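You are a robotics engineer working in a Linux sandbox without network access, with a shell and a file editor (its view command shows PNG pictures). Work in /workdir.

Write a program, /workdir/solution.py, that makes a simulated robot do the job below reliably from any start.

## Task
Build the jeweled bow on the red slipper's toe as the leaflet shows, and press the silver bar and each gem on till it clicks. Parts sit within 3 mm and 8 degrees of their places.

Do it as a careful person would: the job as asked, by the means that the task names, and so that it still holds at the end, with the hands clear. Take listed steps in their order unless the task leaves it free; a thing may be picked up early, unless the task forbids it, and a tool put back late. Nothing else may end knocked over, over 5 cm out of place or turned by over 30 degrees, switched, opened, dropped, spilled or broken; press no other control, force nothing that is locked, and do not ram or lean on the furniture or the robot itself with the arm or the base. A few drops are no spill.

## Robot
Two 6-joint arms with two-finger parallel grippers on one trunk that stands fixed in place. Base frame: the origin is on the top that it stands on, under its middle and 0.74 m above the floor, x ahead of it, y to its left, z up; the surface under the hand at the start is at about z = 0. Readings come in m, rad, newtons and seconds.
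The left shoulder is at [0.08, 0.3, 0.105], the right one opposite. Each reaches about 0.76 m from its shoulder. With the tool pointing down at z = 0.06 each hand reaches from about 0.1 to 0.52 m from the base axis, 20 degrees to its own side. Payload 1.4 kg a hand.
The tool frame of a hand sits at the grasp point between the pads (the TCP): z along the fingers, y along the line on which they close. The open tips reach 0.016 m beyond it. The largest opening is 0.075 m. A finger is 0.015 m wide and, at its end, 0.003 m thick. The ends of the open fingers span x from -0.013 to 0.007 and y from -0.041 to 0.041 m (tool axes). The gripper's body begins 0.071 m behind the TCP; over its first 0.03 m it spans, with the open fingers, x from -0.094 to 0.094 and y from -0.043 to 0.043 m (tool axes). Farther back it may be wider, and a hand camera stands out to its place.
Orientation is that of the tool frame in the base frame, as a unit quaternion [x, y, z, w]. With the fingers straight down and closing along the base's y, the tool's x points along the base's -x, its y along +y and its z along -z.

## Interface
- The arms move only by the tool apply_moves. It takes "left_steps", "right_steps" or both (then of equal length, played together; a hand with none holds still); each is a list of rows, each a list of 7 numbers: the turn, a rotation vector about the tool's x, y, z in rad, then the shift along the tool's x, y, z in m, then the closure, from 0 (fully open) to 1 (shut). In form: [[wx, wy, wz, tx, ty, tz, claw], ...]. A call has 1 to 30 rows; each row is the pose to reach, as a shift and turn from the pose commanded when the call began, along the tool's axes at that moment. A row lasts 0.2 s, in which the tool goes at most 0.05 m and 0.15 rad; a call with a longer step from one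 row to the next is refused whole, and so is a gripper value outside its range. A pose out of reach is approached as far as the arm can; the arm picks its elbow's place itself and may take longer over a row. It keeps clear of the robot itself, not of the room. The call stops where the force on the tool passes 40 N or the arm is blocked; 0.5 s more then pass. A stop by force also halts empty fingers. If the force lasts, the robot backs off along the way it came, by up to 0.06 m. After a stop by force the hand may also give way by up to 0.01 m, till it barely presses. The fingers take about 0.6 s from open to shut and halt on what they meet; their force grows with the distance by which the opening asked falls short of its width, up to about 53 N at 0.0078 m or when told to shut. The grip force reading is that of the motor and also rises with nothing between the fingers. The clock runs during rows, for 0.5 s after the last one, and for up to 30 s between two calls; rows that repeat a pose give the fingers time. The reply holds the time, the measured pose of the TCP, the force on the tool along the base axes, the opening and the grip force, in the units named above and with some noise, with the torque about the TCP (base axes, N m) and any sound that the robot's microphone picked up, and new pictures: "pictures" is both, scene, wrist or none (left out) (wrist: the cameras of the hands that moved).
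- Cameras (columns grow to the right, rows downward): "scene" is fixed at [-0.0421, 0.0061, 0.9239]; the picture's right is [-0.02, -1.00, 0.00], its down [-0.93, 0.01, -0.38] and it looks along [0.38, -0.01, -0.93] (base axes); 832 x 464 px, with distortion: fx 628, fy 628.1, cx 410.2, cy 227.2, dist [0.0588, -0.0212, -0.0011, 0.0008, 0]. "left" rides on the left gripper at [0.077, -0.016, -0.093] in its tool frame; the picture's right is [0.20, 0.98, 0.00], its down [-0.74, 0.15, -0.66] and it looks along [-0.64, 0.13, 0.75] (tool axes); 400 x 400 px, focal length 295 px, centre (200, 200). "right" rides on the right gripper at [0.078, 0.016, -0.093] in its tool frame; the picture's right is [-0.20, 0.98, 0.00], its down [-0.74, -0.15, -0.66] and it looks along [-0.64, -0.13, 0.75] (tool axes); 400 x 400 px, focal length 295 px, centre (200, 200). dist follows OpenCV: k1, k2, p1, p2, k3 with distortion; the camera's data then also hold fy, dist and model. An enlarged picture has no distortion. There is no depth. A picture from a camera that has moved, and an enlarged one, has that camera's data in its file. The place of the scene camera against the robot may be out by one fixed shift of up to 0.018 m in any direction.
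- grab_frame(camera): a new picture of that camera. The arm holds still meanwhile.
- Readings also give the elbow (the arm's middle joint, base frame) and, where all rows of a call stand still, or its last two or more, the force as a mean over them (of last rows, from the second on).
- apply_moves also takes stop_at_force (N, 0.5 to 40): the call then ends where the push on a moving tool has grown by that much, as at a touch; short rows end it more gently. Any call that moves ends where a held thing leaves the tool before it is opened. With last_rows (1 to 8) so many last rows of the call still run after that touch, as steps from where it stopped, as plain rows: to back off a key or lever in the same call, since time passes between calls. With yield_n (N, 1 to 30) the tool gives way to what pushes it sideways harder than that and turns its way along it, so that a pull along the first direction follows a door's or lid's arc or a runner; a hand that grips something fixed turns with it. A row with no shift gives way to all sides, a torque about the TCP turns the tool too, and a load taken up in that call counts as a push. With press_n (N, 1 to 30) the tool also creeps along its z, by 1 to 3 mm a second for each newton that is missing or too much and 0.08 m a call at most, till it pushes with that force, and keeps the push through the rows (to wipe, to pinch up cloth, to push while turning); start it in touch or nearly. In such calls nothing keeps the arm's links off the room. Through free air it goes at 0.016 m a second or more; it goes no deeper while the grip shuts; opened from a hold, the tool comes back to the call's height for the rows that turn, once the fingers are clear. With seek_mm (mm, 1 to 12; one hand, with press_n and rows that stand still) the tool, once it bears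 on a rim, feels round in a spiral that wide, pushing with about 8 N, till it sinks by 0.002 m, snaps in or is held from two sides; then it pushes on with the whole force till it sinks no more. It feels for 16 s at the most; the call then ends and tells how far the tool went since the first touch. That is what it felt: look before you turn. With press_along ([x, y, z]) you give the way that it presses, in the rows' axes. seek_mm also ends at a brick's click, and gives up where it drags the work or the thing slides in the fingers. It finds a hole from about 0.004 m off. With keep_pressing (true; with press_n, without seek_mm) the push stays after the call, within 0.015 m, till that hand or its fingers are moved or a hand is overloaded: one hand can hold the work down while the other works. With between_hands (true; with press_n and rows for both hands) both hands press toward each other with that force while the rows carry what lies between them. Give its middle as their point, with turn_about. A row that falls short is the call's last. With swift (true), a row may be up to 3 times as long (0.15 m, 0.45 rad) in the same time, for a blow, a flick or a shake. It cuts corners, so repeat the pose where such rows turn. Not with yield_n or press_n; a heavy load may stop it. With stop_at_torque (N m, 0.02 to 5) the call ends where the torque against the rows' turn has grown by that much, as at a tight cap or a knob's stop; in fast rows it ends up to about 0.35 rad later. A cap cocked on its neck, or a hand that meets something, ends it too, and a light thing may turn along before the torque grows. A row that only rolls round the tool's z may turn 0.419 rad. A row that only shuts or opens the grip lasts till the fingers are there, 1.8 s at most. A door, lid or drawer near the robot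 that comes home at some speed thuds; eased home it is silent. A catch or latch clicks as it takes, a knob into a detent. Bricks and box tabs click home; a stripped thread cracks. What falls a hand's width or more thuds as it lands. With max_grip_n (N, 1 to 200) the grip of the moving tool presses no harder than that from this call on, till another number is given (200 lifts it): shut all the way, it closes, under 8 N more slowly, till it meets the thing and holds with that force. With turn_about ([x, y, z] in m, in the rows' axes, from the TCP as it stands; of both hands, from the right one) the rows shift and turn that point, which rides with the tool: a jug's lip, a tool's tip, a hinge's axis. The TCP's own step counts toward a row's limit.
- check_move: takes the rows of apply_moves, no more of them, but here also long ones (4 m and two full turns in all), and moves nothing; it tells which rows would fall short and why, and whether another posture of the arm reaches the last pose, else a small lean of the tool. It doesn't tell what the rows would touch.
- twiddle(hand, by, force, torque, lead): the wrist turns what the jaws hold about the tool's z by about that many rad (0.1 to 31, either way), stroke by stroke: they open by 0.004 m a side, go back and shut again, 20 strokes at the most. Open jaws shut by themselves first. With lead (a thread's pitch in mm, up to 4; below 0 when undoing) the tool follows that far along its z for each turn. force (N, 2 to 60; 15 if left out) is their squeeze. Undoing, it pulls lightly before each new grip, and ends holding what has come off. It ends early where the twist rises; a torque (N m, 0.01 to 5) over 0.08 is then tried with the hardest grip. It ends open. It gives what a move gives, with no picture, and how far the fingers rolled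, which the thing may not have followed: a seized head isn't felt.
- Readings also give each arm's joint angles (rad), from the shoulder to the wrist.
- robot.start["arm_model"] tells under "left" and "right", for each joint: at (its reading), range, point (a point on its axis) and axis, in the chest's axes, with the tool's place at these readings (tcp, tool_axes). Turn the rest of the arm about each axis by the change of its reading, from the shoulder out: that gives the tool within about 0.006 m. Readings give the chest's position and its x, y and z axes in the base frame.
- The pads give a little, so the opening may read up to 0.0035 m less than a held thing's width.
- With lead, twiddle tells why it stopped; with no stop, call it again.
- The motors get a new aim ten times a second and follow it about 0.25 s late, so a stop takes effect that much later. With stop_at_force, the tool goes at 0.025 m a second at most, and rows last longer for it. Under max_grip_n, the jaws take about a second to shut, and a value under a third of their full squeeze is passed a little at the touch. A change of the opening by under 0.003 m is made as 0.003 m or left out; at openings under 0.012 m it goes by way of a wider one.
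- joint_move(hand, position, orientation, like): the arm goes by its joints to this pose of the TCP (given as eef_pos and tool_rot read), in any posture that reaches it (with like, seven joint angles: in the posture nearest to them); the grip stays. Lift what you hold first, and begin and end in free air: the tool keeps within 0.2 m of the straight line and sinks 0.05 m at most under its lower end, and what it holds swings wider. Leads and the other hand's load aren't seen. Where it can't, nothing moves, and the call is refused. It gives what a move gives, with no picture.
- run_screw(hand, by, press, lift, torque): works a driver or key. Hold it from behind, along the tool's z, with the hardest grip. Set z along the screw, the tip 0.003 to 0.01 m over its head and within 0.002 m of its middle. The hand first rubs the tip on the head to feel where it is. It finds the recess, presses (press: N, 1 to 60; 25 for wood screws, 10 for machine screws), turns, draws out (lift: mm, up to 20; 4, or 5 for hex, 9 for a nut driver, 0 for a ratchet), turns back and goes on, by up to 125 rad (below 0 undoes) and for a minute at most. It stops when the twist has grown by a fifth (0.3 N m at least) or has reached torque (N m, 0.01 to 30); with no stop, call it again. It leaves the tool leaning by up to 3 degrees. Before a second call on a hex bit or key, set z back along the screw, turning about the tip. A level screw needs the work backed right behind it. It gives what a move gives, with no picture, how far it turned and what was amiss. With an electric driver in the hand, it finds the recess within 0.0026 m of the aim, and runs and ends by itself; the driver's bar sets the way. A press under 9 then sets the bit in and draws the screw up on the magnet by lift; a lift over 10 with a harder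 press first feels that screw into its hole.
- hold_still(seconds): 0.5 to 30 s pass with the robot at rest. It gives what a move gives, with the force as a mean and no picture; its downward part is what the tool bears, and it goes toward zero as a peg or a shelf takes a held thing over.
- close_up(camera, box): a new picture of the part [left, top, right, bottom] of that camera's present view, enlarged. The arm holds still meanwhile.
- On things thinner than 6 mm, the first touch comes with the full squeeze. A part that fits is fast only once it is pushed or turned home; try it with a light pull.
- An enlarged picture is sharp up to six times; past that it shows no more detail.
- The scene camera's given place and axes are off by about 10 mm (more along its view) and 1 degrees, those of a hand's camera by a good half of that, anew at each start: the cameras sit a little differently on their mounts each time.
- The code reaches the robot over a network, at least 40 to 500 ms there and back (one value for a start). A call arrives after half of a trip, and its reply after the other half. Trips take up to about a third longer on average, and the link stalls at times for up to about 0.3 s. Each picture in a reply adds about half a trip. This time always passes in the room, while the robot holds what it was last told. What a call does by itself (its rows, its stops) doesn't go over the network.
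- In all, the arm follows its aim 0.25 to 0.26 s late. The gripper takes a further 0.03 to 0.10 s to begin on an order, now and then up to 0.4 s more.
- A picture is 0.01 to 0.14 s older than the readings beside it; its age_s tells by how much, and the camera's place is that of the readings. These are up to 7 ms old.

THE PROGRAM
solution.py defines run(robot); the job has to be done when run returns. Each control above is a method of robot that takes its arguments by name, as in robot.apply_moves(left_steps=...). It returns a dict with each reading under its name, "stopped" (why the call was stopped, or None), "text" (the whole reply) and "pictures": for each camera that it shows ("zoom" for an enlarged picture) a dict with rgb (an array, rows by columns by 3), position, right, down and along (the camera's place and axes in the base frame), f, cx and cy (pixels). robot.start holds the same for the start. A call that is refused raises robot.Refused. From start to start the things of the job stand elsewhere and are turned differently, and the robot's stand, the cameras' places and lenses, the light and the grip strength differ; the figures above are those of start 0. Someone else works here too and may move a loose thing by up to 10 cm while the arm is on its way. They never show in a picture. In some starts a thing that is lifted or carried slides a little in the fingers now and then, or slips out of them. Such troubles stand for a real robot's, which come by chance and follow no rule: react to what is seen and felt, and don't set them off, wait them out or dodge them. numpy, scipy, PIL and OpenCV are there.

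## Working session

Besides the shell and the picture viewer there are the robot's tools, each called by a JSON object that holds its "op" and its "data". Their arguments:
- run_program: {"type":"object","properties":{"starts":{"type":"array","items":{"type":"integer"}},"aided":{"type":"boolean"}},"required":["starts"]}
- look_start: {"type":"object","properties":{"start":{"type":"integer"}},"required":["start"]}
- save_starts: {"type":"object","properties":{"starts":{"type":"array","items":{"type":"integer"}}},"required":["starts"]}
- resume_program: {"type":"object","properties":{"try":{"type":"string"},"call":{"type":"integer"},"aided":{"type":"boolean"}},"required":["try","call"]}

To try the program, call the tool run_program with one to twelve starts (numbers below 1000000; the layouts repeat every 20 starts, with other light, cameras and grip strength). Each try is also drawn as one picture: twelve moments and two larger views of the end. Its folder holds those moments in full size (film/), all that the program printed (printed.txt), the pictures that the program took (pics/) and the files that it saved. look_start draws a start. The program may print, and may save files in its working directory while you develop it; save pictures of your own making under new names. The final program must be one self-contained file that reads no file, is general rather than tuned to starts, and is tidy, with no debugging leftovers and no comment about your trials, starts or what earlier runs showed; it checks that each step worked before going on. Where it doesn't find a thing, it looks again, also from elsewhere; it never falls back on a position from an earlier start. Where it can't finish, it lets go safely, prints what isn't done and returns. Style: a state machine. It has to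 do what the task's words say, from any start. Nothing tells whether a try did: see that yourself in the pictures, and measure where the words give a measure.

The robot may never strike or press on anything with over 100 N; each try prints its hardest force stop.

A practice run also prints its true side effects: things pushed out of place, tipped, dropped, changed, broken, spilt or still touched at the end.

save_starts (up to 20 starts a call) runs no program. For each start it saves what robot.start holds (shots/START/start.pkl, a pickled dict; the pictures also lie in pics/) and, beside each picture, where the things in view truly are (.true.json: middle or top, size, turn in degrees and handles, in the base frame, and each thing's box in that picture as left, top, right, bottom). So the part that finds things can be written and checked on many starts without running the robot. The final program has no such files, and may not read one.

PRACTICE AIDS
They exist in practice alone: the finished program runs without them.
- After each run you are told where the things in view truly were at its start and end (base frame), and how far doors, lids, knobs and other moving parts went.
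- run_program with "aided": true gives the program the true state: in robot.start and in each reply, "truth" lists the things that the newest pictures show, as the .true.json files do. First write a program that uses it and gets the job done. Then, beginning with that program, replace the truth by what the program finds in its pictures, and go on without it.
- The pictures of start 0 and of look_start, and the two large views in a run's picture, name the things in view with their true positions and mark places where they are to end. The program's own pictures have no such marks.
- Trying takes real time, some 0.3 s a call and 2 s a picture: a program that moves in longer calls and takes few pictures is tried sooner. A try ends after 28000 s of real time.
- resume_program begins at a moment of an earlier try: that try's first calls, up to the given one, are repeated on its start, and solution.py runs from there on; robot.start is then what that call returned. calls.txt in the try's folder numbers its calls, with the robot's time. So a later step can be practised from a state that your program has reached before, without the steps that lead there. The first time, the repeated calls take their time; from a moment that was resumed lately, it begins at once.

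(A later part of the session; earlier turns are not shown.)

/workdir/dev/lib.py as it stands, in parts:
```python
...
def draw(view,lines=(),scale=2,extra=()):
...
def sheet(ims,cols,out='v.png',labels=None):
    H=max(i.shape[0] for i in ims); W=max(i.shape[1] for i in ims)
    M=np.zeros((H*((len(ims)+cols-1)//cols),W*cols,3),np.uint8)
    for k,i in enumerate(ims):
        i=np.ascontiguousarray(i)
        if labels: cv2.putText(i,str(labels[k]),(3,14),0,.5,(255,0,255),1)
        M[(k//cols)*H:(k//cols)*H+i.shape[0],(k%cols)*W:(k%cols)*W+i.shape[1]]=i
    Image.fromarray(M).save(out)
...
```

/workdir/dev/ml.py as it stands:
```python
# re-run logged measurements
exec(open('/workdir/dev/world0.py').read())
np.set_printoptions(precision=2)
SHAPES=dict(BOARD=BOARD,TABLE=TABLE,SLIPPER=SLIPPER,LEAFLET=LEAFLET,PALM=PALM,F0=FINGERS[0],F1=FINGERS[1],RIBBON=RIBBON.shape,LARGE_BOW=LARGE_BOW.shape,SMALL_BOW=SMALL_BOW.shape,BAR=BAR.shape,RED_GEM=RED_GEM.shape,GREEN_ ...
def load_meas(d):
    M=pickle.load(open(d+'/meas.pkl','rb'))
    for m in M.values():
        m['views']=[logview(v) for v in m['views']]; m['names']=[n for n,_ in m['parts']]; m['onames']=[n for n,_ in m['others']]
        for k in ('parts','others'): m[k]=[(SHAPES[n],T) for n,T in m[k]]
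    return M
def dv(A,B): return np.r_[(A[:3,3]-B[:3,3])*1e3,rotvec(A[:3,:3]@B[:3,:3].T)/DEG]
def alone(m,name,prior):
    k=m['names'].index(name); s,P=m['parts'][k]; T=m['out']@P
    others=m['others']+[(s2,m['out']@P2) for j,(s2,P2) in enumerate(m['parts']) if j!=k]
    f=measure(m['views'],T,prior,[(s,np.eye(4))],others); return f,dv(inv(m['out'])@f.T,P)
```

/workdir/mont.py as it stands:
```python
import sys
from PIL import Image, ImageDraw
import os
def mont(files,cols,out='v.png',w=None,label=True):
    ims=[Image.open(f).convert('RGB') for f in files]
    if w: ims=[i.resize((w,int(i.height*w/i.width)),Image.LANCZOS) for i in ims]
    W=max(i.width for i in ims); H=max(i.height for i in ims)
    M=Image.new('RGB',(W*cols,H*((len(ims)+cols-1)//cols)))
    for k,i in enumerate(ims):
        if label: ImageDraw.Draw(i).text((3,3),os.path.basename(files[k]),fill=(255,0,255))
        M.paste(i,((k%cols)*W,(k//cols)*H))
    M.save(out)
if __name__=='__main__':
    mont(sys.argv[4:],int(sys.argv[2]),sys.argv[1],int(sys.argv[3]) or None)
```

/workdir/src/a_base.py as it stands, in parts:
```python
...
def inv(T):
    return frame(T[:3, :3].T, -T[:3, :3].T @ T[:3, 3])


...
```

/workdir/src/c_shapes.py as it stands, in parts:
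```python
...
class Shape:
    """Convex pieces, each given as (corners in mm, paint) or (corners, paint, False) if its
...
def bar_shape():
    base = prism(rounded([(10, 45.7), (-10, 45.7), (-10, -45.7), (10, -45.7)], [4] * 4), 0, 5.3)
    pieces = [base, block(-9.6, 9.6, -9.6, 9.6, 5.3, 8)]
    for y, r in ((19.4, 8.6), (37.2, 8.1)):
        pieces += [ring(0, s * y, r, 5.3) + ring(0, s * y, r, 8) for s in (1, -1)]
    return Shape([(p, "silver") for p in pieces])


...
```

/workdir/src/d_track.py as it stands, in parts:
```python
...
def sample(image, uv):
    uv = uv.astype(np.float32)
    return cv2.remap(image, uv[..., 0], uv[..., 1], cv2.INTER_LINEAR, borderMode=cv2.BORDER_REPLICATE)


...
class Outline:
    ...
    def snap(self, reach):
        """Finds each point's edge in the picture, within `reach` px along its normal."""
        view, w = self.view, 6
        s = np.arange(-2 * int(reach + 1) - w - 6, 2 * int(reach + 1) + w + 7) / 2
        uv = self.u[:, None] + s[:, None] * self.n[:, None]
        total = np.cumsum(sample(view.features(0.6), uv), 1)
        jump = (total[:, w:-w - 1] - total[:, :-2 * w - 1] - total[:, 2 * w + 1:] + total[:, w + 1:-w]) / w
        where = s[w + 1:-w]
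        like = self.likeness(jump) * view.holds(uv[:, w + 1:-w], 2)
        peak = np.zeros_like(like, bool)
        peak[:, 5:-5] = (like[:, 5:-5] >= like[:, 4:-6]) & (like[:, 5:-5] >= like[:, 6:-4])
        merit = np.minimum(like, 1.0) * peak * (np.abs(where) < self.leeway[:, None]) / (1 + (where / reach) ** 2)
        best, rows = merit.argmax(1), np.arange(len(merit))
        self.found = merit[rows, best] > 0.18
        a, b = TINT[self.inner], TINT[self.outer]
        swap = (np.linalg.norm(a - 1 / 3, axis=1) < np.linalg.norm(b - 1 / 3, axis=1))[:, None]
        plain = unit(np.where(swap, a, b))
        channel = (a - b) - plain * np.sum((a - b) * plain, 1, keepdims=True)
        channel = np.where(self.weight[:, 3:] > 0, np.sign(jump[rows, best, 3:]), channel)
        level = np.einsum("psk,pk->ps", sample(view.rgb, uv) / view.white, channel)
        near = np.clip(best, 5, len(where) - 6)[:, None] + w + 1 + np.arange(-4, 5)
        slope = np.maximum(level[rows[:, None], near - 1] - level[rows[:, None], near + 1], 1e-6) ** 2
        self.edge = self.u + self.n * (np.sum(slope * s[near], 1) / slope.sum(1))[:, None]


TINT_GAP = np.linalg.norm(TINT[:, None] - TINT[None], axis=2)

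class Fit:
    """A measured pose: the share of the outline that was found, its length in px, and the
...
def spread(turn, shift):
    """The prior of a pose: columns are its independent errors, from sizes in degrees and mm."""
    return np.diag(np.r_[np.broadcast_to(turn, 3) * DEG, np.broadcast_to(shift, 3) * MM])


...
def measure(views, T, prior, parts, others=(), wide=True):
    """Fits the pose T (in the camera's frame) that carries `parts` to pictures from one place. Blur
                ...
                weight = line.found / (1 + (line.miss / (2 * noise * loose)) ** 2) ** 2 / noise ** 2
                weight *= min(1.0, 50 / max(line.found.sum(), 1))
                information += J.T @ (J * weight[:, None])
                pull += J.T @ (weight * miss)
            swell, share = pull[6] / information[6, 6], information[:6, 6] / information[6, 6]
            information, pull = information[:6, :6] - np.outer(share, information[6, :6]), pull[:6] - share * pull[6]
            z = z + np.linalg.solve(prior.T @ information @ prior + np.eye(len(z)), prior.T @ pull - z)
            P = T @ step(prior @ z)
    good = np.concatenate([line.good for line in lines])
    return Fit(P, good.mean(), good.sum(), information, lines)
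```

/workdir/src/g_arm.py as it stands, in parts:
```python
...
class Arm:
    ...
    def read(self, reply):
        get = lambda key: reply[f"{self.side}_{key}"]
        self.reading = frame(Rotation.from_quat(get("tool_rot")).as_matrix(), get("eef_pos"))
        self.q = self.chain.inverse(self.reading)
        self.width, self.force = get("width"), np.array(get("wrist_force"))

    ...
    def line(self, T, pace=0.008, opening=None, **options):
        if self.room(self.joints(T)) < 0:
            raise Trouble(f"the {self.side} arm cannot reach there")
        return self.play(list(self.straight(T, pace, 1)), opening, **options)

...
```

View /workdir/start0/pics/000_scene.png

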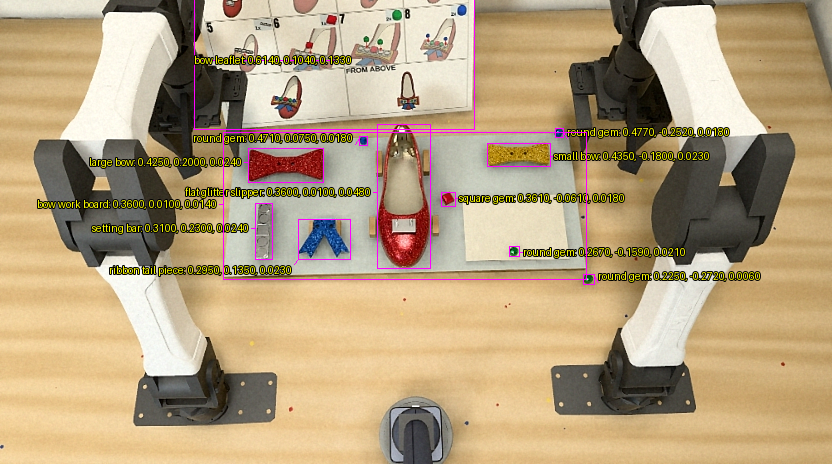

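```bash
cd /workdir && ls runs/013_start9 | head -150 | tr '\n' ' '; echo; cat runs/013_start9/trace.txt | cut -c1-190 | sed -n 1,220p
```

```text
calls.txt film film.png log.pkl meas.pkl o001_look.jpg o002_look.jpg o003_look.jpg o004_thing.jpg o005_look.jpg o006_thing.jpg o007_look.jpg o008_held.jpg o010_look.jpg o011_stack.jpg o012_look.jpg o013_thing.jpg o014_look.jpg o015_thing.jpg o016_look.jpg o017_held.jpg o018_stack.jpg o019_look.jpg o020_stack.jpg o021_look.jpg o022_thing.jpg o023_look.jpg o024_thing.jpg o025_look.jpg o026_held.jpg o027_stack.jpg o028_look.jpg o029_stack.jpg o030_look.jpg o031_thing.jpg o032_look.jpg o033_thing.jpg o034_look.jpg o035_held.jpg o036_stack.jpg o037_look.jpg o038_stack.jpg o039_look.jpg o040_look.jpg o041_look.jpg o042_thing.jpg o043_look.jpg o044_held.jpg o045_stack.jpg o046_look.jpg o047_stack.jpg o048_look.jpg o049_look.jpg o050_look.jpg o051_thing.jpg o052_look.jpg o053_held.jpg o054_stack.jpg o055_look.jpg o056_stack.jpg o057_look.jpg o058_look.jpg o059_look.jpg o060_look.jpg pics printed.txt solution.py trace.txt 
SURVEY step 0 #0 cpu 0
   line #2 l to [-36.25  21.14 139.56] off [ 3.95 -0.41 -1.51  0.   -0.21  0.  ] F [ 3.3 -0.1  1.4] w 75.0 
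   line #3 r to [ -27.95 -571.43  146.17] off [ 4.13  0.28 -1.8   0.01 -0.32 -0.09] F [ 3.4 -0.4  0.6] w 75.0 
CHOOSE step 0 #4 cpu 2
LOCATE step 0 #4 cpu 2
   travel #7 l to [-51.02  60.48 160.5 ] off [ 0.42 -0.73 -1.13 -0.92  0.32  0.97] F [ 4.  -0.4  0.8] w 50.2 
   look o001 left 0.95 238 moved [-3.66 15.04  1.15 -0.71  1.48 -2.63] 
   travel #8 l to [-131.54 -105.73  132.26] off [-1.04  0.66  0.94  0.28  0.62 -0.17] F [ 1.9 -0.8  2.6] w 50.2 
   look o002 left 0.79 198 moved [ 1.21 -0.84 -2.09  1.34 -0.37  0.1 ] 
   travel #10 l to [-83.09 154.04  78.32] off [-5.44 -2.12 -1.7   0.16  0.57 -0.34] F [-2.7 -1.6 -0.5] w 50.2 
   look o003 left 1.00 201 moved [ 0.34 -0.61 -0.36 -0.39  0.07 -0.06] 
   thing o004 ribbon 0.89 222 moved [ 0.07  0.1  -0.03  0.   -0.    0.05] at [-44.93 125.1   19.97   0.    -0.     0.05]
THINK step 0 #11 cpu 3
   plan left cost 0.0 tool x [-1. -0. -0.] z [ 0.  0. -1.] open 44 seat 0.0s
PICK step 0 #11 cpu 3
   travel #12 l to [-39.93 125.1   66.77] off [-3.11 -1.16  0.05 -0.63  0.18  0.81] F [-0.7 -0.7  0.3] w 44.2 
   settle #13 l to [-39.93 125.1   58.77] off [ 0.3  -0.6   0.17 -0.03 -0.15 -0.11] F [1.5 0.6 0.6] w 44.2 
   look o005 left 0.97 138 moved [0.38 0.48 0.48 0.06 0.   0.06] 
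   thing o006 ribbon 0.68 170 moved [-0.68  0.02 -0.02 -0.   -0.01  0.11] at [-45.6  125.11  19.94   0.    -0.01   0.16]
   settle #15 l to [-40.61 125.13  36.74] off [-0.3  -0.06  0.45  0.03 -0.04 -0.04] F [-0.4  0.4  0.8] w 44.2 
   line #17 l to [-40.61 125.13  66.74] off [-2.01 -0.1  -6.89 -0.23  0.78  0.08] F [-0.3  0.5 -1.1] w 32.8 
FIT step 0 #17 cpu 4
   travel #18 l to [-57.3    0.   126.25] off [-0.19  1.65 -5.03  0.08  0.69 -0.39] F [ 0.8  0.7 -1.5] w 32.8 
   settle #19 l to [-57.3    0.   108.25] off [-0.19 -0.35 -0.38 -0.06  0.12 -0.22] F [-1.   0.6 -0.2] w 32.8 
   look o007 left 0.98 244 moved [-0.35 -0.1   0.45  0.15 -0.01 -0.1 ] 
   held o008 0.63 158 moved [-0.59  0.19  0.62  0.72 -1.24  0.13] at [ 4.13  0.19 17.87]
   stack o009 0.00 0 False plate [-62.   0.  62.   0.   0.   0.]
   settle #21 l to [-57.5   -0.4  104.78] off [ 0.15  0.03 -0.12 -0.18  0.12  0.01] F [0.5 0.3 0.3] w 32.8 
   settle #22 l to [-57.5   -0.4   95.78] off [-0.02  0.44 -0.31 -0.07  0.12  0.01] F [ 0.7 -0.3 -0.8] w 32.8 
   settle #23 l to [-57.5   -0.4   78.78] off [-0.06  0.37  1.1  -0.07  0.   -0.1 ] F [ 0.9 -0.1  0.2] w 32.8 
   line #25 l to [-57.5   -0.4  121.78] off [-0.7   0.3  -5.15  0.03  0.82 -0.1 ] F [ 0.2  0.8 -2.4] w 39.8 
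   settle #26 l to [-57.5   -0.4  126.78] off [-1.04  0.78  0.09 -0.07  0.23  0.24] F [-0.7  0.2 -0.4] w 39.8 
   look o010 left 0.98 245 moved [-0.09  0.01 -0.    0.02  0.02 -0.01] 
   stack o011 0.40 101 False plate [-62.   0.  62.   0.   0.   0.]
CHOOSE step 1 #27 cpu 4
LOCATE step 1 #27 cpu 4
   travel #28 l to [ 72.07 156.52  79.32] off [-4.06 -3.86  0.73 -0.75  0.18  0.1 ] F [-4.2 -0.5  0.1] w 49.8 
   look o012 left 1.00 141 moved [ 0.04 -0.87  0.28  0.02 -0.03 -0.04] 
   thing o013 large bow 1.00 250 moved [-0.04  0.65 -0.01  0.01 -0.   -0.07] at [ 64.96 190.65  19.99   0.01  -0.    -0.07]
THINK step 1 #29 cpu 5
   plan left cost 0.0 tool x [-0. -1. -0.] z [ 0.  0. -1.] open 36 seat 0.0s
PICK step 1 #29 cpu 5
   travel #31 l to [ 64.95 190.65  66.79] off [-2.56  5.63  2.52  0.85 -0.39  0.09] F [-4.9 -1.5 -1. ] w 35.8 
   settle #32 l to [ 64.95 190.65  58.79] off [ 1.31  0.28  1.2   0.06 -0.33 -0.01] F [2.  1.1 1.5] w 35.8 
   look o014 left 1.00 197 moved [-1.56  0.43 -0.01 -0.04 -0.04  0.11] 
   thing o015 large bow 0.94 236 moved [ 0.4  -0.57 -0.02  0.07  0.01 -0.01] at [ 65.35 190.09  19.97   0.07   0.01  -0.08]
   settle #34 l to [ 65.36 190.07  36.77] off [-0.04 -0.09  1.27  0.04  0.02 -0.14] F [ 1.1 -0.1  0.7] w 35.8 
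   line #36 l to [ 65.36 190.07  66.77] off [-1.89 -0.9  -9.54 -0.52  1.   -0.05] F [ 0.  -0.5 -3.1] w 25.1 
FIT step 1 #36 cpu 6
   travel #37 l to [-62.    -0.19 126.97] off [ 3.89  1.64 -1.17 -0.02 -0.18  0.21] F [2.1 1.2 0.6] w 24.8 
   settle #38 l to [-62.    -0.19 108.97] off [ 0.47  0.8  -0.39  0.33  0.05  0.1 ] F [-1.4 -0.4 -0.8] w 24.8 
   look o016 left 0.95 55 moved [ 0.11 -0.23 -0.1  -0.03 -0.13 -0.16] 
   held o017 0.63 142 moved [-0.22 -0.16  1.23  0.07 -0.02  0.56] at [-0.4  -0.16 19.2 ]
   stack o018 0.45 49 False plate [-62.   0.  62.   0.   0.   0.]
   settle #40 l to [-62.14  -0.41 106.2 ] off [ 0.16 -0.13 -0.67 -0.    0.16 -0.29] F [-0.5  0.1 -0.2] w 24.8 
   settle #41 l to [-62.14  -0.41  97.2 ] off [ 0.07  0.03 -0.85 -0.09  0.24 -0.04] F [-1.2  1.  -0.7] w 24.8 
   settle #42 l to [-62.14  -0.41  85.2 ] off [ 0.53 -0.5   1.1  -0.23 -0.24  0.04] F [ 1.1 -0.4  1.4] w 24.8 
   line #44 l to [-62.14  -0.41 123.2 ] off [ 0.04 -0.21 -5.13 -0.26  0.57  0.05] F [-0.5 -0.4 -3.1] w 31.8 
   settle #45 l to [-62.14  -0.41 128.2 ] off [-0.5  -0.38 -1.14 -0.17  0.32 -0.12] F [1.9 0.1 0.6] w 31.8 
   look o019 left 0.99 91 moved [-0.22 -0.05  0.07  0.05  0.02  0.01] 
   stack o020 0.71 146 True plate [-61.58   0.12  61.89  -0.02  -0.     0.27]
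CHOOSE step 2 #46 cpu 7
LOCATE step 2 #46 cpu 7
   travel #47 l to [  79.81 -156.12   78.82] off [-0.84  5.91  3.54  0.53 -0.14  0.03] F [-4.9  1.3 -2.4] w 49.8 
   look o021 left 0.97 242 moved [ 0.2   0.9  -0.49  0.02  0.18  0.04] 
   thing o022 small bow 0.59 147 moved [ 0.28 -0.48 -0.01 -0.03  0.   -0.04] at [  75.28 -190.48   19.99   -0.03    0.     -0.04]
THINK step 2 #48 cpu 8
   plan left cost 0.7 tool x [ 0.    0.98 -0.17] z [-0.   -0.17 -0.98] open 34 seat 0.0s
PICK step 2 #48 cpu 8
   travel #50 l to [  75.28 -187.69   67.5 ] off [ 0.18  0.96 -3.33  0.03  1.04  0.83] F [ 4.2 -1.9  0.6] w 33.8 
   settle #51 l to [  75.28 -187.69   59.5 ] off [ 1.19  0.07 -1.96  0.14  0.03  0.08] F [ 2.7 -3.2 -0.1] w 33.8 
   look o023 left 0.96 240 moved [-0.65  0.29 -0.03  0.33 -0.05 -0.02] 
   thing o024 small bow 0.96 241 moved [-0.21  0.55 -0.    0.03 -0.01  0.1 ] at [  75.07 -189.93   19.99   -0.01   -0.      0.07]
   settle #53 l to [  75.07 -187.15   37.5 ] off [-0.47  0.82  1.23  0.03  0.06  0.05] F [ 1.3 -0.8 -0.4] w 33.8 
   line #55 l to [  75.07 -187.15   67.5 ] off [-0.84  1.   -5.31  0.26  0.38  0.12] F [-0.9  1.1 -1.3] w 22.7 
FIT step 2 #55 cpu 9
   travel #56 l to [-61.59   3.61 127.42] off [ 2.56 -0.1   1.67  0.24 -0.29  0.01] F [ 2.3 -1.   1.4] w 22.7 
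   settle #57 l to [-61.59   3.61 109.42] off [-0.2   0.56  1.36 -0.16 -0.15  0.21] F [-0.3 -0.1 -0.4] w 22.7 
   look o025 left 0.86 210 moved [ 0.26  0.16 -0.27 -0.06 -0.06  0.13] 
   held o026 0.88 183 moved [-0.03 -0.23  0.25  0.2   0.37  0.33] at [-0.23 -0.23 19.1 ]
   stack o027 0.62 90 True plate [-61.68  -0.32  61.94   0.01  -0.05   0.26]
   settle #59 l to [-61.56   3.35 105.69] off [ 0.03  0.4   0.22 -0.21 -0.02  0.16] F [-0.4  0.   0.5] w 22.7 
   settle #60 l to [-61.56   3.35  96.69] off [-0.08 -0.16  1.4  -0.03 -0.21 -0.15] F [0.2 0.1 0.8] w 22.7 
   settle #61 l to [-61.56   3.35  91.69] off [-0.28  0.46  1.21  0.13 -0.17  0.17] F [-0.9  0.7  0.9] w 22.7 
   line #63 l to [-61.56   3.35 122.69] off [-1.19  0.14 -3.73  0.2   0.41  0.01] F [-0.2  0.4 -1.8] w 29.8 
   settle #64 l to [-61.56   3.35 127.69] off [-1.07  0.64 -0.38  0.04  0.05 -0.01] F [-1.6 -0.1 -0.4] w 29.8 
   look o028 left 0.86 215 moved [-0.15 -0.21 -0.01  0.04 -0.02 -0.  ] 
   stack o029 0.66 152 True plate [-61.72   0.28  61.93   0.06  -0.01  -0.02]
CHOOSE step 3 #65 cpu 10
LOCATE step 3 #65 cpu 10
   travel #66 l to [-31.91 190.96  79.82] off [ 2.81 -3.32  3.72 -0.55 -0.86 -0.83] F [ 0.3 -1.2  1.8] w 49.7 
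   look o030 left 1.00 215 moved [ 0.4  -0.86 -0.18 -0.14 -0.03  0.04] 
   thing o031 silver bar 0.86 216 moved [-0.15  0.06 -0.03 -0.    0.01 -0.1 ] at [-50.15 220.06  19.97   0.     0.01  89.9 ]
THINK step 3 #67 cpu 11
   plan left cost 0.0 tool x [-1.  0.  0.] z [-0. -0. -1.] open 30 seat 0.0s
PICK step 3 #67 cpu 11
   travel #68 l to [-50.14 220.06  66.77] off [-3.49 -1.99  0.38  0.04  0.62 -0.71] F [-2.5 -1.9 -0.9] w 29.8 
   settle #69 l to [-50.14 220.06  58.77] off [ 0.08 -0.53  0.01 -0.11 -0.04  0.11] F [ 0.5 -0.3 -0.9] w 29.8 
   look o032 left 1.00 142 moved [-0.3  -0.17 -0.13 -0.03 -0.01 -0.02] 
   thing o033 silver bar 0.80 200 moved [ 0.52  0.05  0.01  0.01 -0.04  0.18] at [-49.63 220.11  19.98  -0.02  -0.03  90.08]
   settle #71 l to [-49.64 220.11  36.78] off [-0.93 -1.19 -0.48 -0.38  0.08 -0.2 ] F [ 0.  -0.5  0.4] w 29.8 
   line #73 l to [-49.64 220.11  66.78] off [-1.37 -1.18 -7.15 -0.68  0.57 -0.09] F [ 0.7  0.9 -3.5] w 19.2 
FIT step 3 #73 cpu 11
   travel #74 l to [-61.73   1.13 125.33] off [ 2.72  0.5  -0.57 -0.09 -0.19  1.1 ] F [ 2.6 -0.8  1.5] w 19.2 
   settle #75 l to [-61.73   1.13 107.33] off [-0.07  0.24 -0.43  0.02 -0.04 -0.02] F [-0.8  0.   0. ] w 19.2 
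   look o034 left 0.97 168 moved [ 0.39 -0.02 -0.11 -0.06 -0.02 -0.06] 
   held o035 0.92 165 moved [-0.16  0.09  0.23  0.04  0.62  0.53] at [-1.07  0.09 16.63]
   stack o036 0.47 95 False plate [-61.72   0.28  61.93   0.06  -0.01  -0.02]
   settle #77 l to [-61.84   1.47 103.55] off [ 0.21 -0.22 -0.17 -0.07 -0.03 -0.12] F [-0.8 -0.5 -0.4] w 19.1 
   settle #78 l to [-61.84   1.47  94.55] off [ 0.7   0.42  3.5   0.1  -0.51 -0.13] F [-1.5  0.5  2.1] w 19.1 
   #79 8 None [] None [0.2975, 0.2619, 0.0978] [1.18, -1.13, 8.89]
   #80 16 None [] None [0.2974, 0.2621, 0.0969] [1.74, -1.81, 15.54]
   #81 25 None ['heard: snap'] None [0.2972, 0.2621, 0.0952] [-0.73, -2.62, 22.9]
   line #83 l to [-61.84   1.47 120.55] off [  3.83  -0.2  -24.82   0.99   0.42  -0.25] F [-2.9  0.   2.7] w 26.2 
   settle #84 l to [-61.84   1.47 125.55] off [  1.49  -0.38 -30.     0.     2.37   0.22] F [ 1.7 -0.3  0.1] w 26.2 
   look o037 left 0.80 120 moved [-0.01 -0.05 -0.02  0.02 -0.05  0.11] 
   stack o038 0.57 129 True plate [-60.69   1.7   62.09  -0.04   0.04  -0.2 ]
CHOOSE step 4 #85 cpu 12
LOCATE step 4 #85 cpu 12
   travel #86 l to [ -37.4  -131.71   76.72] off [-0.13 -0.25  3.86 -0.77  0.16  0.14] F [0.1 0.1 1.3] w 50.2 
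   look o039 left 0.91 227 moved [ 0.38  0.1   0.7   0.17  0.08 -0.01] 
   gem_pose red gem 1 mid [ -18.5  -103.26   20.9 ] tilt 0 az 0 miss 0.14
   travel #89 l to [ -29.88 -120.68   82.98] off [-2.43 -4.41 -4.84  0.01  0.95 -0.84] F [ 1.7 -2.7  0. ] w 50.2 
   look o040 left 0.83 207 moved [ 0.05 -0.84 -1.18  0.02 -0.06 -0.15] 
   gem_pose red gem 2 mid [ -18.84 -103.1    21.13] tilt 0 az 0 miss 0.12
THINK step 4 #90 cpu 14
   plan left cost 0.0 tool x [0.45 0.89 0.  ] z [ 0.  0. -1.] open 26 seat 0.1s
PICK step 4 #90 cpu 14
   travel #92 l to [ -18.84 -103.1    64.2 ] off [-0.55  0.8   5.44  0.34 -0.76  0.13] F [-0.5 -1.   0.8] w 26.2 
   settle #93 l to [ -18.84 -103.1    56.2 ] off [-1.49  0.02 -0.92  0.2   0.21 -0.11] F [-0.8  0.9 -1.1] w 26.2 
   look o041 left 0.81 203 moved [-0.49 -0.92  0.47 -0.15 -0.15  0.06] 
   thing o042 red gem 0.82 205 moved [-0.23 -0.    0.   -0.   -0.02  1.34] at [ -19.07 -103.1    14.9    -0.02   -0.02   64.34]
   settle #95 l to [ -19.07 -103.1    34.2 ] off [-0.33 -0.12  0.28  0.06  0.08 -0.16] F [ 0.7 -0.1 -0.8] w 26.2 
   line #97 l to [ -19.07 -103.1    64.2 ] off [-1.51  1.41 -6.69  0.53  0.69 -0.15] F [ 1.7 -0.5 -2.3] w 14.9 
FIT step 4 #97 cpu 15
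   travel #98 l to [-60.66   1.7  132.57] off [ 1.56 -2.46 -0.85  0.17 -0.03 -1.08] F [ 2.6 -2.   1.3] w 14.9 
   settle #99 l to [-60.66   1.7  114.57] off [-1.09 -0.4  -0.4   0.13  0.01 -0.08] F [ 1.8 -0.1  1.1] w 14.9 
   look o043 left 0.97 189 moved [ 0.14  0.41 -0.03  0.04  0.04  0.11] 
   held o044 0.97 242 moved [-0.99  0.05 -0.29 -0.31 -1.21  0.03] at [-0.97  0.05 19.19]
   stack o045 0.50 112 False plate [-60.69   1.7   62.09  -0.04   0.04  -0.2 ]
   settle #102 l to [-60.61   2.29 110.3 ] off [-0.24  0.82 -0.53 -0.07 -0.07 -0.01] F [-0.1 -0.6 -0.2] w 14.9 
   settle #103 l to [-60.61   2.29 110.3 ] off [-0.03  0.63 -0.92 -0.07  0.08  0.32] F [-0.3  0.1  1.2] w 14.9 
   settle #104 l to [-60.61   2.29 102.8 ] off [ 0.24  0.47  3.54 -0.05 -0.55  0.06] F [-1.1 -0.2  1.4] w 14.9 
   #105 8 None [] None [0.2982, 0.2623, 0.1061] [2.49, -1.29, 10.12]
   #106 16 None ['heard: snap'] None [0.2979, 0.2623, 0.1045] [1.39, -1.93, 15.7]
   #107 25 None [] None [0.2967, 0.2625, 0.1029] [-0.88, -2.54, 23.88]
   line #109 l to [-60.61   2.29 127.3 ] off [  0.98   0.45 -22.93   1.24   0.78  -0.32] F [-2.7 -0.5  4. ] w 22.0 
   settle #110 l to [-60.61   2.29 132.3 ] off [  1.16   1.36 -27.8    0.68   2.02  -0.13] F [-2.1 -0.6  0.7] w 21.8 
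   look o046 left 0.95 130 moved [ 0.19 -0.05  0.03  0.03  0.05  0.01] 
   stack o047 0.52 113 True plate [-62.75   3.43  61.85   0.03   0.    -0.56]
CHOOSE step 5 #111 cpu 16
LOCATE step 5 #111 cpu 16
   travel #112 l to [ -87.69 -108.27   78.51] off [ 0.35 -3.85 -1.48 -1.49  0.68  0.04] F [0.8 0.2 1.5] w 50.0 
   look o048 left 0.95 237 moved [ 0.42  1.34 -0.2   0.06 -0.01  0.2 ] 
   gem_pose green gem 1 mid [-74.99 -88.43  17.6 ] tilt 15 az 60 miss 0.09
   travel #115 l to [ -72.68 -109.29   79.62] off [-1.08 -3.78 -0.92 -1.    0.54 -0.53] F [-1.1  0.7  1.6] w 50.0 
   look o049 left 0.72 179 moved [ 0.78 -0.65  0.01 -0.01  0.12 -0.16] 
   gem_pose green gem 2 mid [-75.12 -88.21  18.75] tilt 0 az 0 miss 0.18
THINK step 5 #116 cpu 17
   plan left cost 0.7 tool x [-0.2   0.96 -0.17] z [ 0.04 -0.17 -0.98] open 24 seat 0.3s
PICK step 5 #116 cpu 17
   travel #117 l to [-75.7  -85.49  61.61] off [ 0.46 -2.04 -1.03 -0.23 -0.    0.46] F [-0.4 -1.5  2.1] w 24.0 
   settle #118 l to [-75.7  -85.49  53.61] off [ 0.65 -2.28 -4.82 -0.37  0.42  0.28] F [-0.1 -0.6  0.6] w 24.0 
   look o050 left 0.83 207 moved [ 0.61 -0.29  0.12 -0.02 -0.1  -0.01] 
   thing o051 green gem 0.94 162 moved [ 0.18  0.22  0.    0.01 -0.03  3.42] at [-74.94 -87.99  11.6   -0.01  -0.04  60.42]
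   settle #120 l to [-75.69 -85.32  31.61] off [-0.01  0.15 -0.98 -0.03  0.   -0.  ] F [-1.  -0.5 -0.2] w 24.0 
   line #122 l to [-75.69 -85.32  61.61] off [-2.09  1.3  -6.28  0.38  0.73  0.07] F [ 0.9 -0.7 -2.8] w 12.4 
FIT step 5 #122 cpu 18
   travel #123 l to [-62.53  25.79 131.9 ] off [-5.19 -0.53 -0.91  0.6   0.65 -0.22] F [-3.1 -0.8 -1. ] w 12.4 
   settle #124 l to [-62.53  25.79 113.9 ] off [-0.48  0.48 -0.53  0.05  0.19  0.01] F [0.1 0.3 0.1] w 12.4 
   look o052 left 0.92 229 moved [-0.4   0.75 -0.09 -0.05  0.    0.19] 
   held o053 0.87 161 moved [-0.01  0.12 -0.11 -0.06  0.15  0.69] at [ 0.37  0.12 19.15]
   stack o054 0.65 104 True plate [-62.75   3.92  62.15   0.03  -0.01  -0.31]
   settle #127 l to [-62.73  26.31 110.08] off [-0.66 -0.45 -0.99 -0.07  0.19  0.24] F [ 0.1  0.4 -0.4] w 12.4 
   settle #128 l to [-62.73  26.31 110.08] off [-0.08  0.33 -0.62  0.   -0.08 -0.06] F [-1.   0.8  0.3] w 12.4 
   settle #129 l to [-62.73  26.31 102.58] off [-0.09  0.33  2.86 -0.15 -0.39  0.12] F [ 0.4 -0.9  2. ] w 12.4 
   #130 8 None [] None [0.2961, 0.2866, 0.1054] [1.74, -0.59, 9.23]
   #131 16 None [] None [0.2958, 0.2868, 0.1048] [0.57, -0.38, 16.67]
   #132 25 None [] None [0.2956, 0.2869, 0.1021] [-1.63, -0.38, 23.6]
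   line #134 l to [-62.73  26.31 127.08] off [  3.51   0.6  -22.46   0.26   0.54   0.07] F [-3.6 -0.2  3.2] w 19.3 
   settle #135 l to [-62.73  26.31 132.08] off [  2.65   0.02 -27.54   0.44   2.15  -0.33] F [-0.7  0.7  0.2] w 19.3 
   look o055 left 0.90 216 moved [ 0.12  0.03  0.1  -0.05 -0.05 -0.05] 
   stack o056 0.55 94 True plate [-62.75   4.28  62.45  -0.02  -0.04  -0.29]
CHOOSE step 6 #136 cpu 19
LOCATE step 6 #136 cpu 19
   travel #137 l to [-43.26  35.65 143.01] off [-2.65 -2.77 -5.28 -0.65  0.41 -0.75] F [-6.3 -0.1 -2.5] w 19.3 
   travel #140 r to [ -46.96 -141.86  146.45] off [ 2.59 -5.62  1.31 -0.25 -0.59 -0.3 ] F [-1.2 -3.   0.1] w 49.8 
   look o057 right 0.50 125 moved [0. 0. 0. 0. 0. 0.] NOT LOCATED
   travel #141 r to [-139.46 -131.96  110.4 ] off [ 0.5   0.62  6.07  1.22  0.65 -0.62] F [ 0.7 -1.5 -0.5] w 49.8 
   look o058 right 0.39 98 moved [0. 0. 0. 0. 0. 0.] NOT LOCATED
   travel #142 r to [  -9.57 -204.72  145.73] off [-3.16  1.44  1.68  0.06 -0.94  0.79] F [-3.  -0.8 -1.3] w 49.8 
   look o059 right 0.23 58 moved [0. 0. 0. 0. 0. 0.] NOT LOCATED
   travel #143 r to [ -62.88 -218.64  140.36] off [ 2.11 -2.64 -7.06 -0.85  1.31 -1.05] F [ 2.8  2.3 -0.4] w 49.8 
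   look o060 right 0.50 125 moved [0. 0. 0. 0. 0. 0.] NOT LOCATED
  !! Trouble('the right camera does not show the board')
ribbon True [-82.75   4.38  64.93]
large bow True [-62.76   4.28  70.95]
small bow True [-62.76   4.28  77.45]
silver bar True [-62.77   4.28  84.45]
red gem True [-62.77   4.29  92.2 ]
green gem True [-62.67  23.69  92.19]
green gem False [ -72.17 -272.36   17.6 ]
blue gem False [ 7.39 87.65 17.6 ]
blue gem False [-100.37 -150.     20.9 ]
calls 143 cpu 20.628030123
```

```bash
cd /workdir && R=runs/013_start9 && python3 mont.py /tmp/m.png 3 520 $R/o035_held.jpg $R/o038_stack.jpg $R/o045_stack.jpg $R/o053_held.jpg $R/o056_stack.jpg $R/o058_look.jpg
```

```text
(no output)
```

View /tmp/m.png

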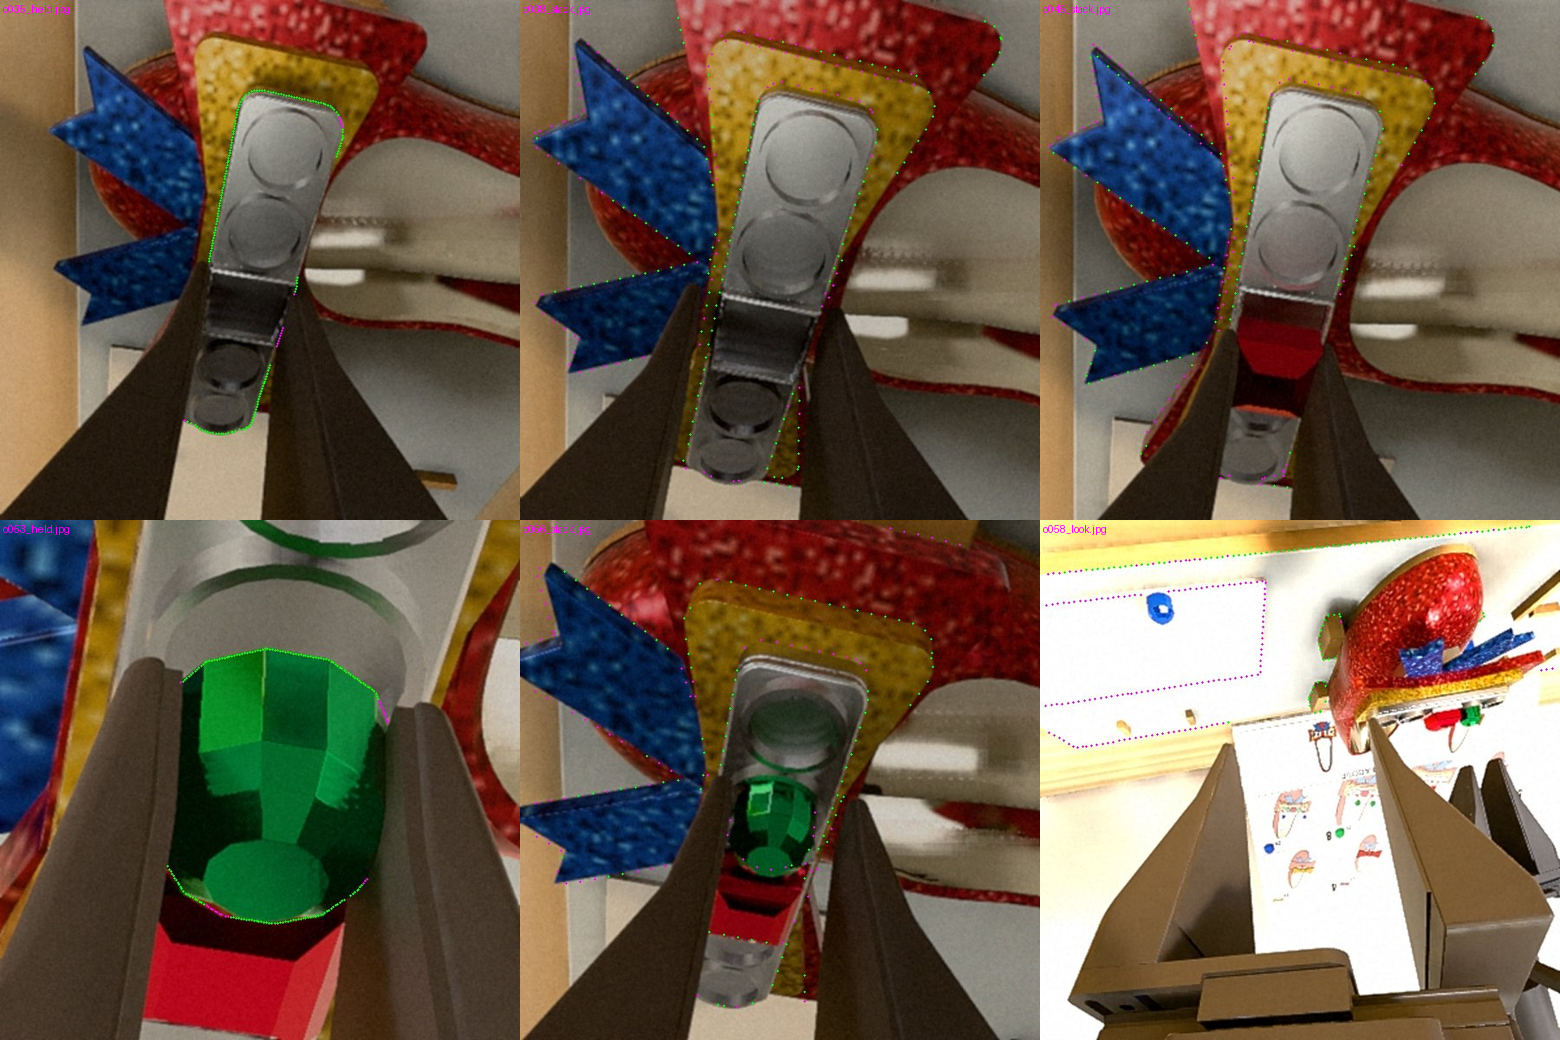

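```bash
cd /workdir && cat dev/world0.py dev/t9.py && python3 - <<'E'
import re
p='src/c_shapes.py'; s=open(p).read()
s=s.replace('''    return Shape([(p, "silver") for p in pieces])
''','''    return Shape([(p, "silver") for p in pieces], gloss=5.3)
''')
open(p,'w').write(s)
p='src/d_track.py'; s=open(p).read()
s=s.replace('''        self.edge = self.u + self.n * (np.sum(slope * s[near], 1) / slope.sum(1))[:, None]
''','''        self.edge = self.u + self.n * (np.sum(slope * s[near], 1) / slope.sum(1))[:, None]
        glare = sample(view.rgb, self.u[:, None] + np.array([[-3], [3]]) * self.n[:, None]).min(2).max(1) > 248
        self.excused = np.isfinite(self.leeway) | glare & (self.weight[:, 3] > 0)
''')
s=s.replace('''    good = np.concatenate([line.good for line in lines])
    return Fit(P, good.mean(), good.sum(), information, lines)
''','''    good = sum(line.good.sum() for line in lines)
    missing = sum(np.sum(~line.good & ~line.excused) for line in lines)
    return Fit(P, good / max(good + missing, 1), good, information, lines)
''')
open(p,'w').write(s)
E
cat > dev/t10.py <<'E'
exec(open('/workdir/dev/ml.py').read())
M=load_meas('/workdir/runs/013_start9')
for k in (38,45,47,54,56):
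    m=M[k]; print(k,m['names'])
    for name in m['names']:
        if name in('SLIPPER','RIBBON'): continue
        f,d=alone(m,name,spread((.1,.1,1.5),(1.5,1.5,.1))); print('   ',name,'%.2f %d'%(f.share,f.points),d)
for k in (31,33,35,57,58,59,60):
    m=M[k]; f=measure(m['views'],m['T'],m['prior'],m['parts'],m['others'],**m['k']); print(k,m['tag'],'%.2f %d'%(f.share,f.points),dv(inv(m['out'])@f.T,np.eye(4)))
E
python3 dev/t10.py
```

```text
exec(open('/workdir/dev/lib.py').read())
SH=dict(ribbon=ribbon_shape(),large=bow_shape(13,60,29,7,'red'),small=bow_shape(12,50,20,6,'gold'),bar=bar_shape())
HOME=dict(ribbon=flat(-.045,.125,.02),large=flat(.065,.19,.02),small=flat(.075,-.19,.02),bar=flat(-.05,.22,.02,np.pi/2))
PLATE=flat(-.062,0,.062)
def world(): return [(BOARD,np.eye(4)),(SLIPPER,PLATE),(TABLE,np.eye(4))]+[(SH[k],HOME[k]) for k in SH]
BOARDS={s:[t for t in json.load(open(f'/workdir/shots/{s}/pics/000_scene.true.json'))['things'] if 'board' in t['name']][0]['centre'][:2] for s in range(20)}
def scene_view(s):
    p=dict(load_start(s)['pictures']['scene']); K=np.array([[p['f'],0,p['cx']-.5],[0,p['fy'],p['cy']-.5],[0,0,1]])
    p['rgb']=cv2.undistort(np.asarray(p['rgb']),K,np.array(p['dist'])); return View(p)
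def truth(s): return json.load(open(f'/workdir/shots/{s}/pics/000_scene.true.json'))['things']
def logview(l):
    v=View(dict(rgb=l['rgb'],f=l['f'],cx=l['centre'][0]+.5,cy=l['centre'][1]+.5,right=[1,0,0],down=[0,1,0],along=[0,0,1],position=[0,0,0])); v.set_white(l['white']); return v
exec(open('/workdir/dev/ml.py').read())
M=load_meas('runs/013_start9'); ims=[]
for n in (11,20,29,38,45,47,54,56):
    m=M[n]
    for name in m['names'][1:]:
        f,d=alone(m,name,spread((1.5,3,2) if name=='RIBBON' else (.5,.5,2),(1.2,1.2,.3)))
        print(n,name,'%.2f %d'%(f.share,f.points),d)
        if (name=='BAR' and n in(38,45,54)) or (n,name) in ((11,'RIBBON'),(20,'LARGE_BOW'),(29,'SMALL_BOW')): ims.append(draw(m['views'][0],f.outlines,2)[:, 130:670] if name!='RIBBON' else draw(m['views'][0],f.outlines,2)[:,200:740])
sheet(ims,3)
38 ['SLIPPER', 'RIBBON', 'LARGE_BOW', 'SMALL_BOW', 'BAR']
    LARGE_BOW 0.93 102 [-0.23  0.08 -0.09  0.21  0.04 -0.24]
    SMALL_BOW 0.95 146 [-0.31 -0.05  0.    0.06  0.   -0.08]
    BAR 0.94 205 [ 0.06 -1.25 -0.03  0.04 -0.    0.11]
45 ['SLIPPER', 'RIBBON', 'LARGE_BOW', 'SMALL_BOW', 'BAR']
    LARGE_BOW 0.86 126 [-0.31  0.03 -0.01  0.07 -0.01 -0.24]
    SMALL_BOW 0.84 125 [-0.49 -0.05  0.01  0.02  0.   -0.22]
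    BAR 0.92 163 [-0.03  0.13  0.01 -0.02 -0.01  0.12]
47 ['SLIPPER', 'RIBBON', 'LARGE_BOW', 'SMALL_BOW', 'BAR', 'RED_GEM']
    LARGE_BOW 0.89 111 [-0.22  0.05 -0.06  0.15  0.04 -0.18]
    SMALL_BOW 0.80 144 [-0.26 -0.2   0.01  0.03  0.02 -0.13]
    BAR 0.86 190 [ 0.22  0.5  -0.   -0.02  0.    0.38]
    RED_GEM 0.89 42 [ 0.29 -0.84  0.    0.   -0.    0.11]
54 ['SLIPPER', 'RIBBON', 'LARGE_BOW', 'SMALL_BOW', 'BAR', 'RED_GEM']
    LARGE_BOW 0.98 86 [-0.17 -0.13 -0.04 -0.   -0.05 -0.49]
    SMALL_BOW 0.93 181 [-0.14 -0.1   0.02  0.02  0.01 -0.37]
    BAR 0.86 121 [-0.09 -2.35 -0.    0.07  0.01  0.02]
    RED_GEM 0.90 37 [-0.96 -0.69  0.    0.    0.   -0.61]
56 ['SLIPPER', 'RIBBON', 'LARGE_BOW', 'SMALL_BOW', 'BAR', 'RED_GEM', 'GREEN_GEM']
    LARGE_BOW 1.00 49 [-0.26  0.14 -0.12  0.21  0.06 -0.51]
    SMALL_BOW 0.85 185 [-0.08 -0.01 -0.01  0.02 -0.01 -0.18]
    BAR 0.81 148 [-0.04 -2.44  0.01  0.03  0.    0.03]
    RED_GEM 0.73 41 [ 0.29 -0.39 -0.   -0.    0.01 -0.89]
    GREEN_GEM 0.65 41 [ 0.41 -2.23  0.01 -0.    0.01 -0.96]
31 thing 0.88 220 [-281.91  -49.55  145.37  -53.73  150.47  -16.17]
33 thing 0.86 206 [-246.39  -48.56  131.12 -114.74   94.25  -42.55]
35 held 0.91 164 [ -12.43   -1.57 -117.21   26.57   34.03   75.01]
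57 look 0.62 125 [0. 0. 0. 0. 0. 0.]
58 look 0.61 98 [0. 0. 0. 0. 0. 0.]
59 look 0.49 58 [0. 0. 0. 0. 0. 0.]
60 look 0.63 125 [0. 0. 0. 0. 0. 0.]
```

```bash
cd /workdir && cat dev/lib.py | sed -n 1,36p; cat > dev/t9.py <<'E'
exec(open('/workdir/dev/ml.py').read())
M=load_meas('runs/013_start9'); ims=[]
for n in (38,45,47,54,56):
    m=M[n]
    f,d=alone(m,'BAR',spread((.1,.1,2),(1.2,1.2,.1)))
    print(n,'%.2f %d'%(f.share,f.points),d)
    ims.append(draw(m['views'][0],f.outlines,4)[120:720, 560:1240] if n<50 else draw(m['views'][0],f.outlines,4)[240:840, 560:1240])
m=M[35]; f=measure(m['views'],m['T'],m['prior'],m['parts'],m['others'],**m['k']); ims.append(draw(m['views'][0],f.outlines,4)[120:720, 560:1240])
sheet(ims,3)
E
python3 dev/t9.py
```

```text
import glob,sys,json,pickle,os
for _f in sorted(glob.glob('/workdir/src/*.py')): exec(compile(open(_f).read(),_f,'exec'))
np.set_printoptions(precision=4,suppress=True,linewidth=200)
def load_start(s): return pickle.load(open(f'/workdir/shots/{s}/start.pkl','rb'))
from PIL import Image
def load_view(path):
    j=json.load(open(path.replace('.png','.json'))); j['rgb']=np.array(Image.open(path).convert('RGB')); return View(j)
def draw(view,lines=(),scale=2,extra=()):
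    im=cv2.resize(np.clip(view.rgb,0,255).astype(np.uint8),None,fx=scale,fy=scale,interpolation=cv2.INTER_CUBIC)
    for l in lines:
        if l.view is not view: continue
        good=getattr(l,'good',np.ones(len(l.u),bool))
        u=l.u if not hasattr(l,'miss') else l.edge-l.n*l.miss[:,None]
        for p,g in zip(u,good): cv2.circle(im,tuple(np.round((p+.5)*scale-.5).astype(int)),1,(0,255,0) if g else (255,0,255),-1)
    for p in extra: cv2.circle(im,tuple(np.round((np.array(p)+.5)*scale-.5).astype(int)),2,(0,255,255),-1)
    return im
def sheet(ims,cols,out='v.png',labels=None):
    H=max(i.shape[0] for i in ims); W=max(i.shape[1] for i in ims)
    M=np.zeros((H*((len(ims)+cols-1)//cols),W*cols,3),np.uint8)
    for k,i in enumerate(ims):
        i=np.ascontiguousarray(i)
        if labels: cv2.putText(i,str(labels[k]),(3,14),0,.5,(255,0,255),1)
        M[(k//cols)*H:(k//cols)*H+i.shape[0],(k%cols)*W:(k%cols)*W+i.shape[1]]=i
    Image.fromarray(M).save(out)
def wire(im,view,shape,T,scale=2,col=(0,255,255)):
    for X in shape.corners:
        h=ConvexHull(X); C=carry(T,X)
        if C[:,2].min()<0.01: continue
        uv=(view.project(C)+.5)*scale-.5; eye=inv(T)[:3,3]
        fr=h.equations[:,:3]@eye+h.equations[:,3]>0
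        for i,o in enumerate(h.neighbors):
            for c,j in enumerate(o):
                if j>i and (fr[i] or fr[j]) and h.equations[i,:3]@h.equations[j,:3]<.9999:
                    a,b=uv[np.delete(h.simplices[i],c)]
                    cv2.line(im,tuple((a*16).astype(int)),tuple((b*16).astype(int)),col,1,cv2.LINE_AA,4)
    return im
38 0.92 194 [ 0.05  0.28  0.01 -0.05 -0.    0.09]
45 0.92 163 [-0.03  0.13  0.01 -0.02 -0.01  0.11]
47 0.86 190 [ 0.22  0.5  -0.   -0.02  0.    0.38]
54 0.87 121 [-0.1  -2.34 -0.    0.08  0.01  0.02]
56 0.81 147 [-0.04 -2.43  0.02  0.03  0.    0.03]
```

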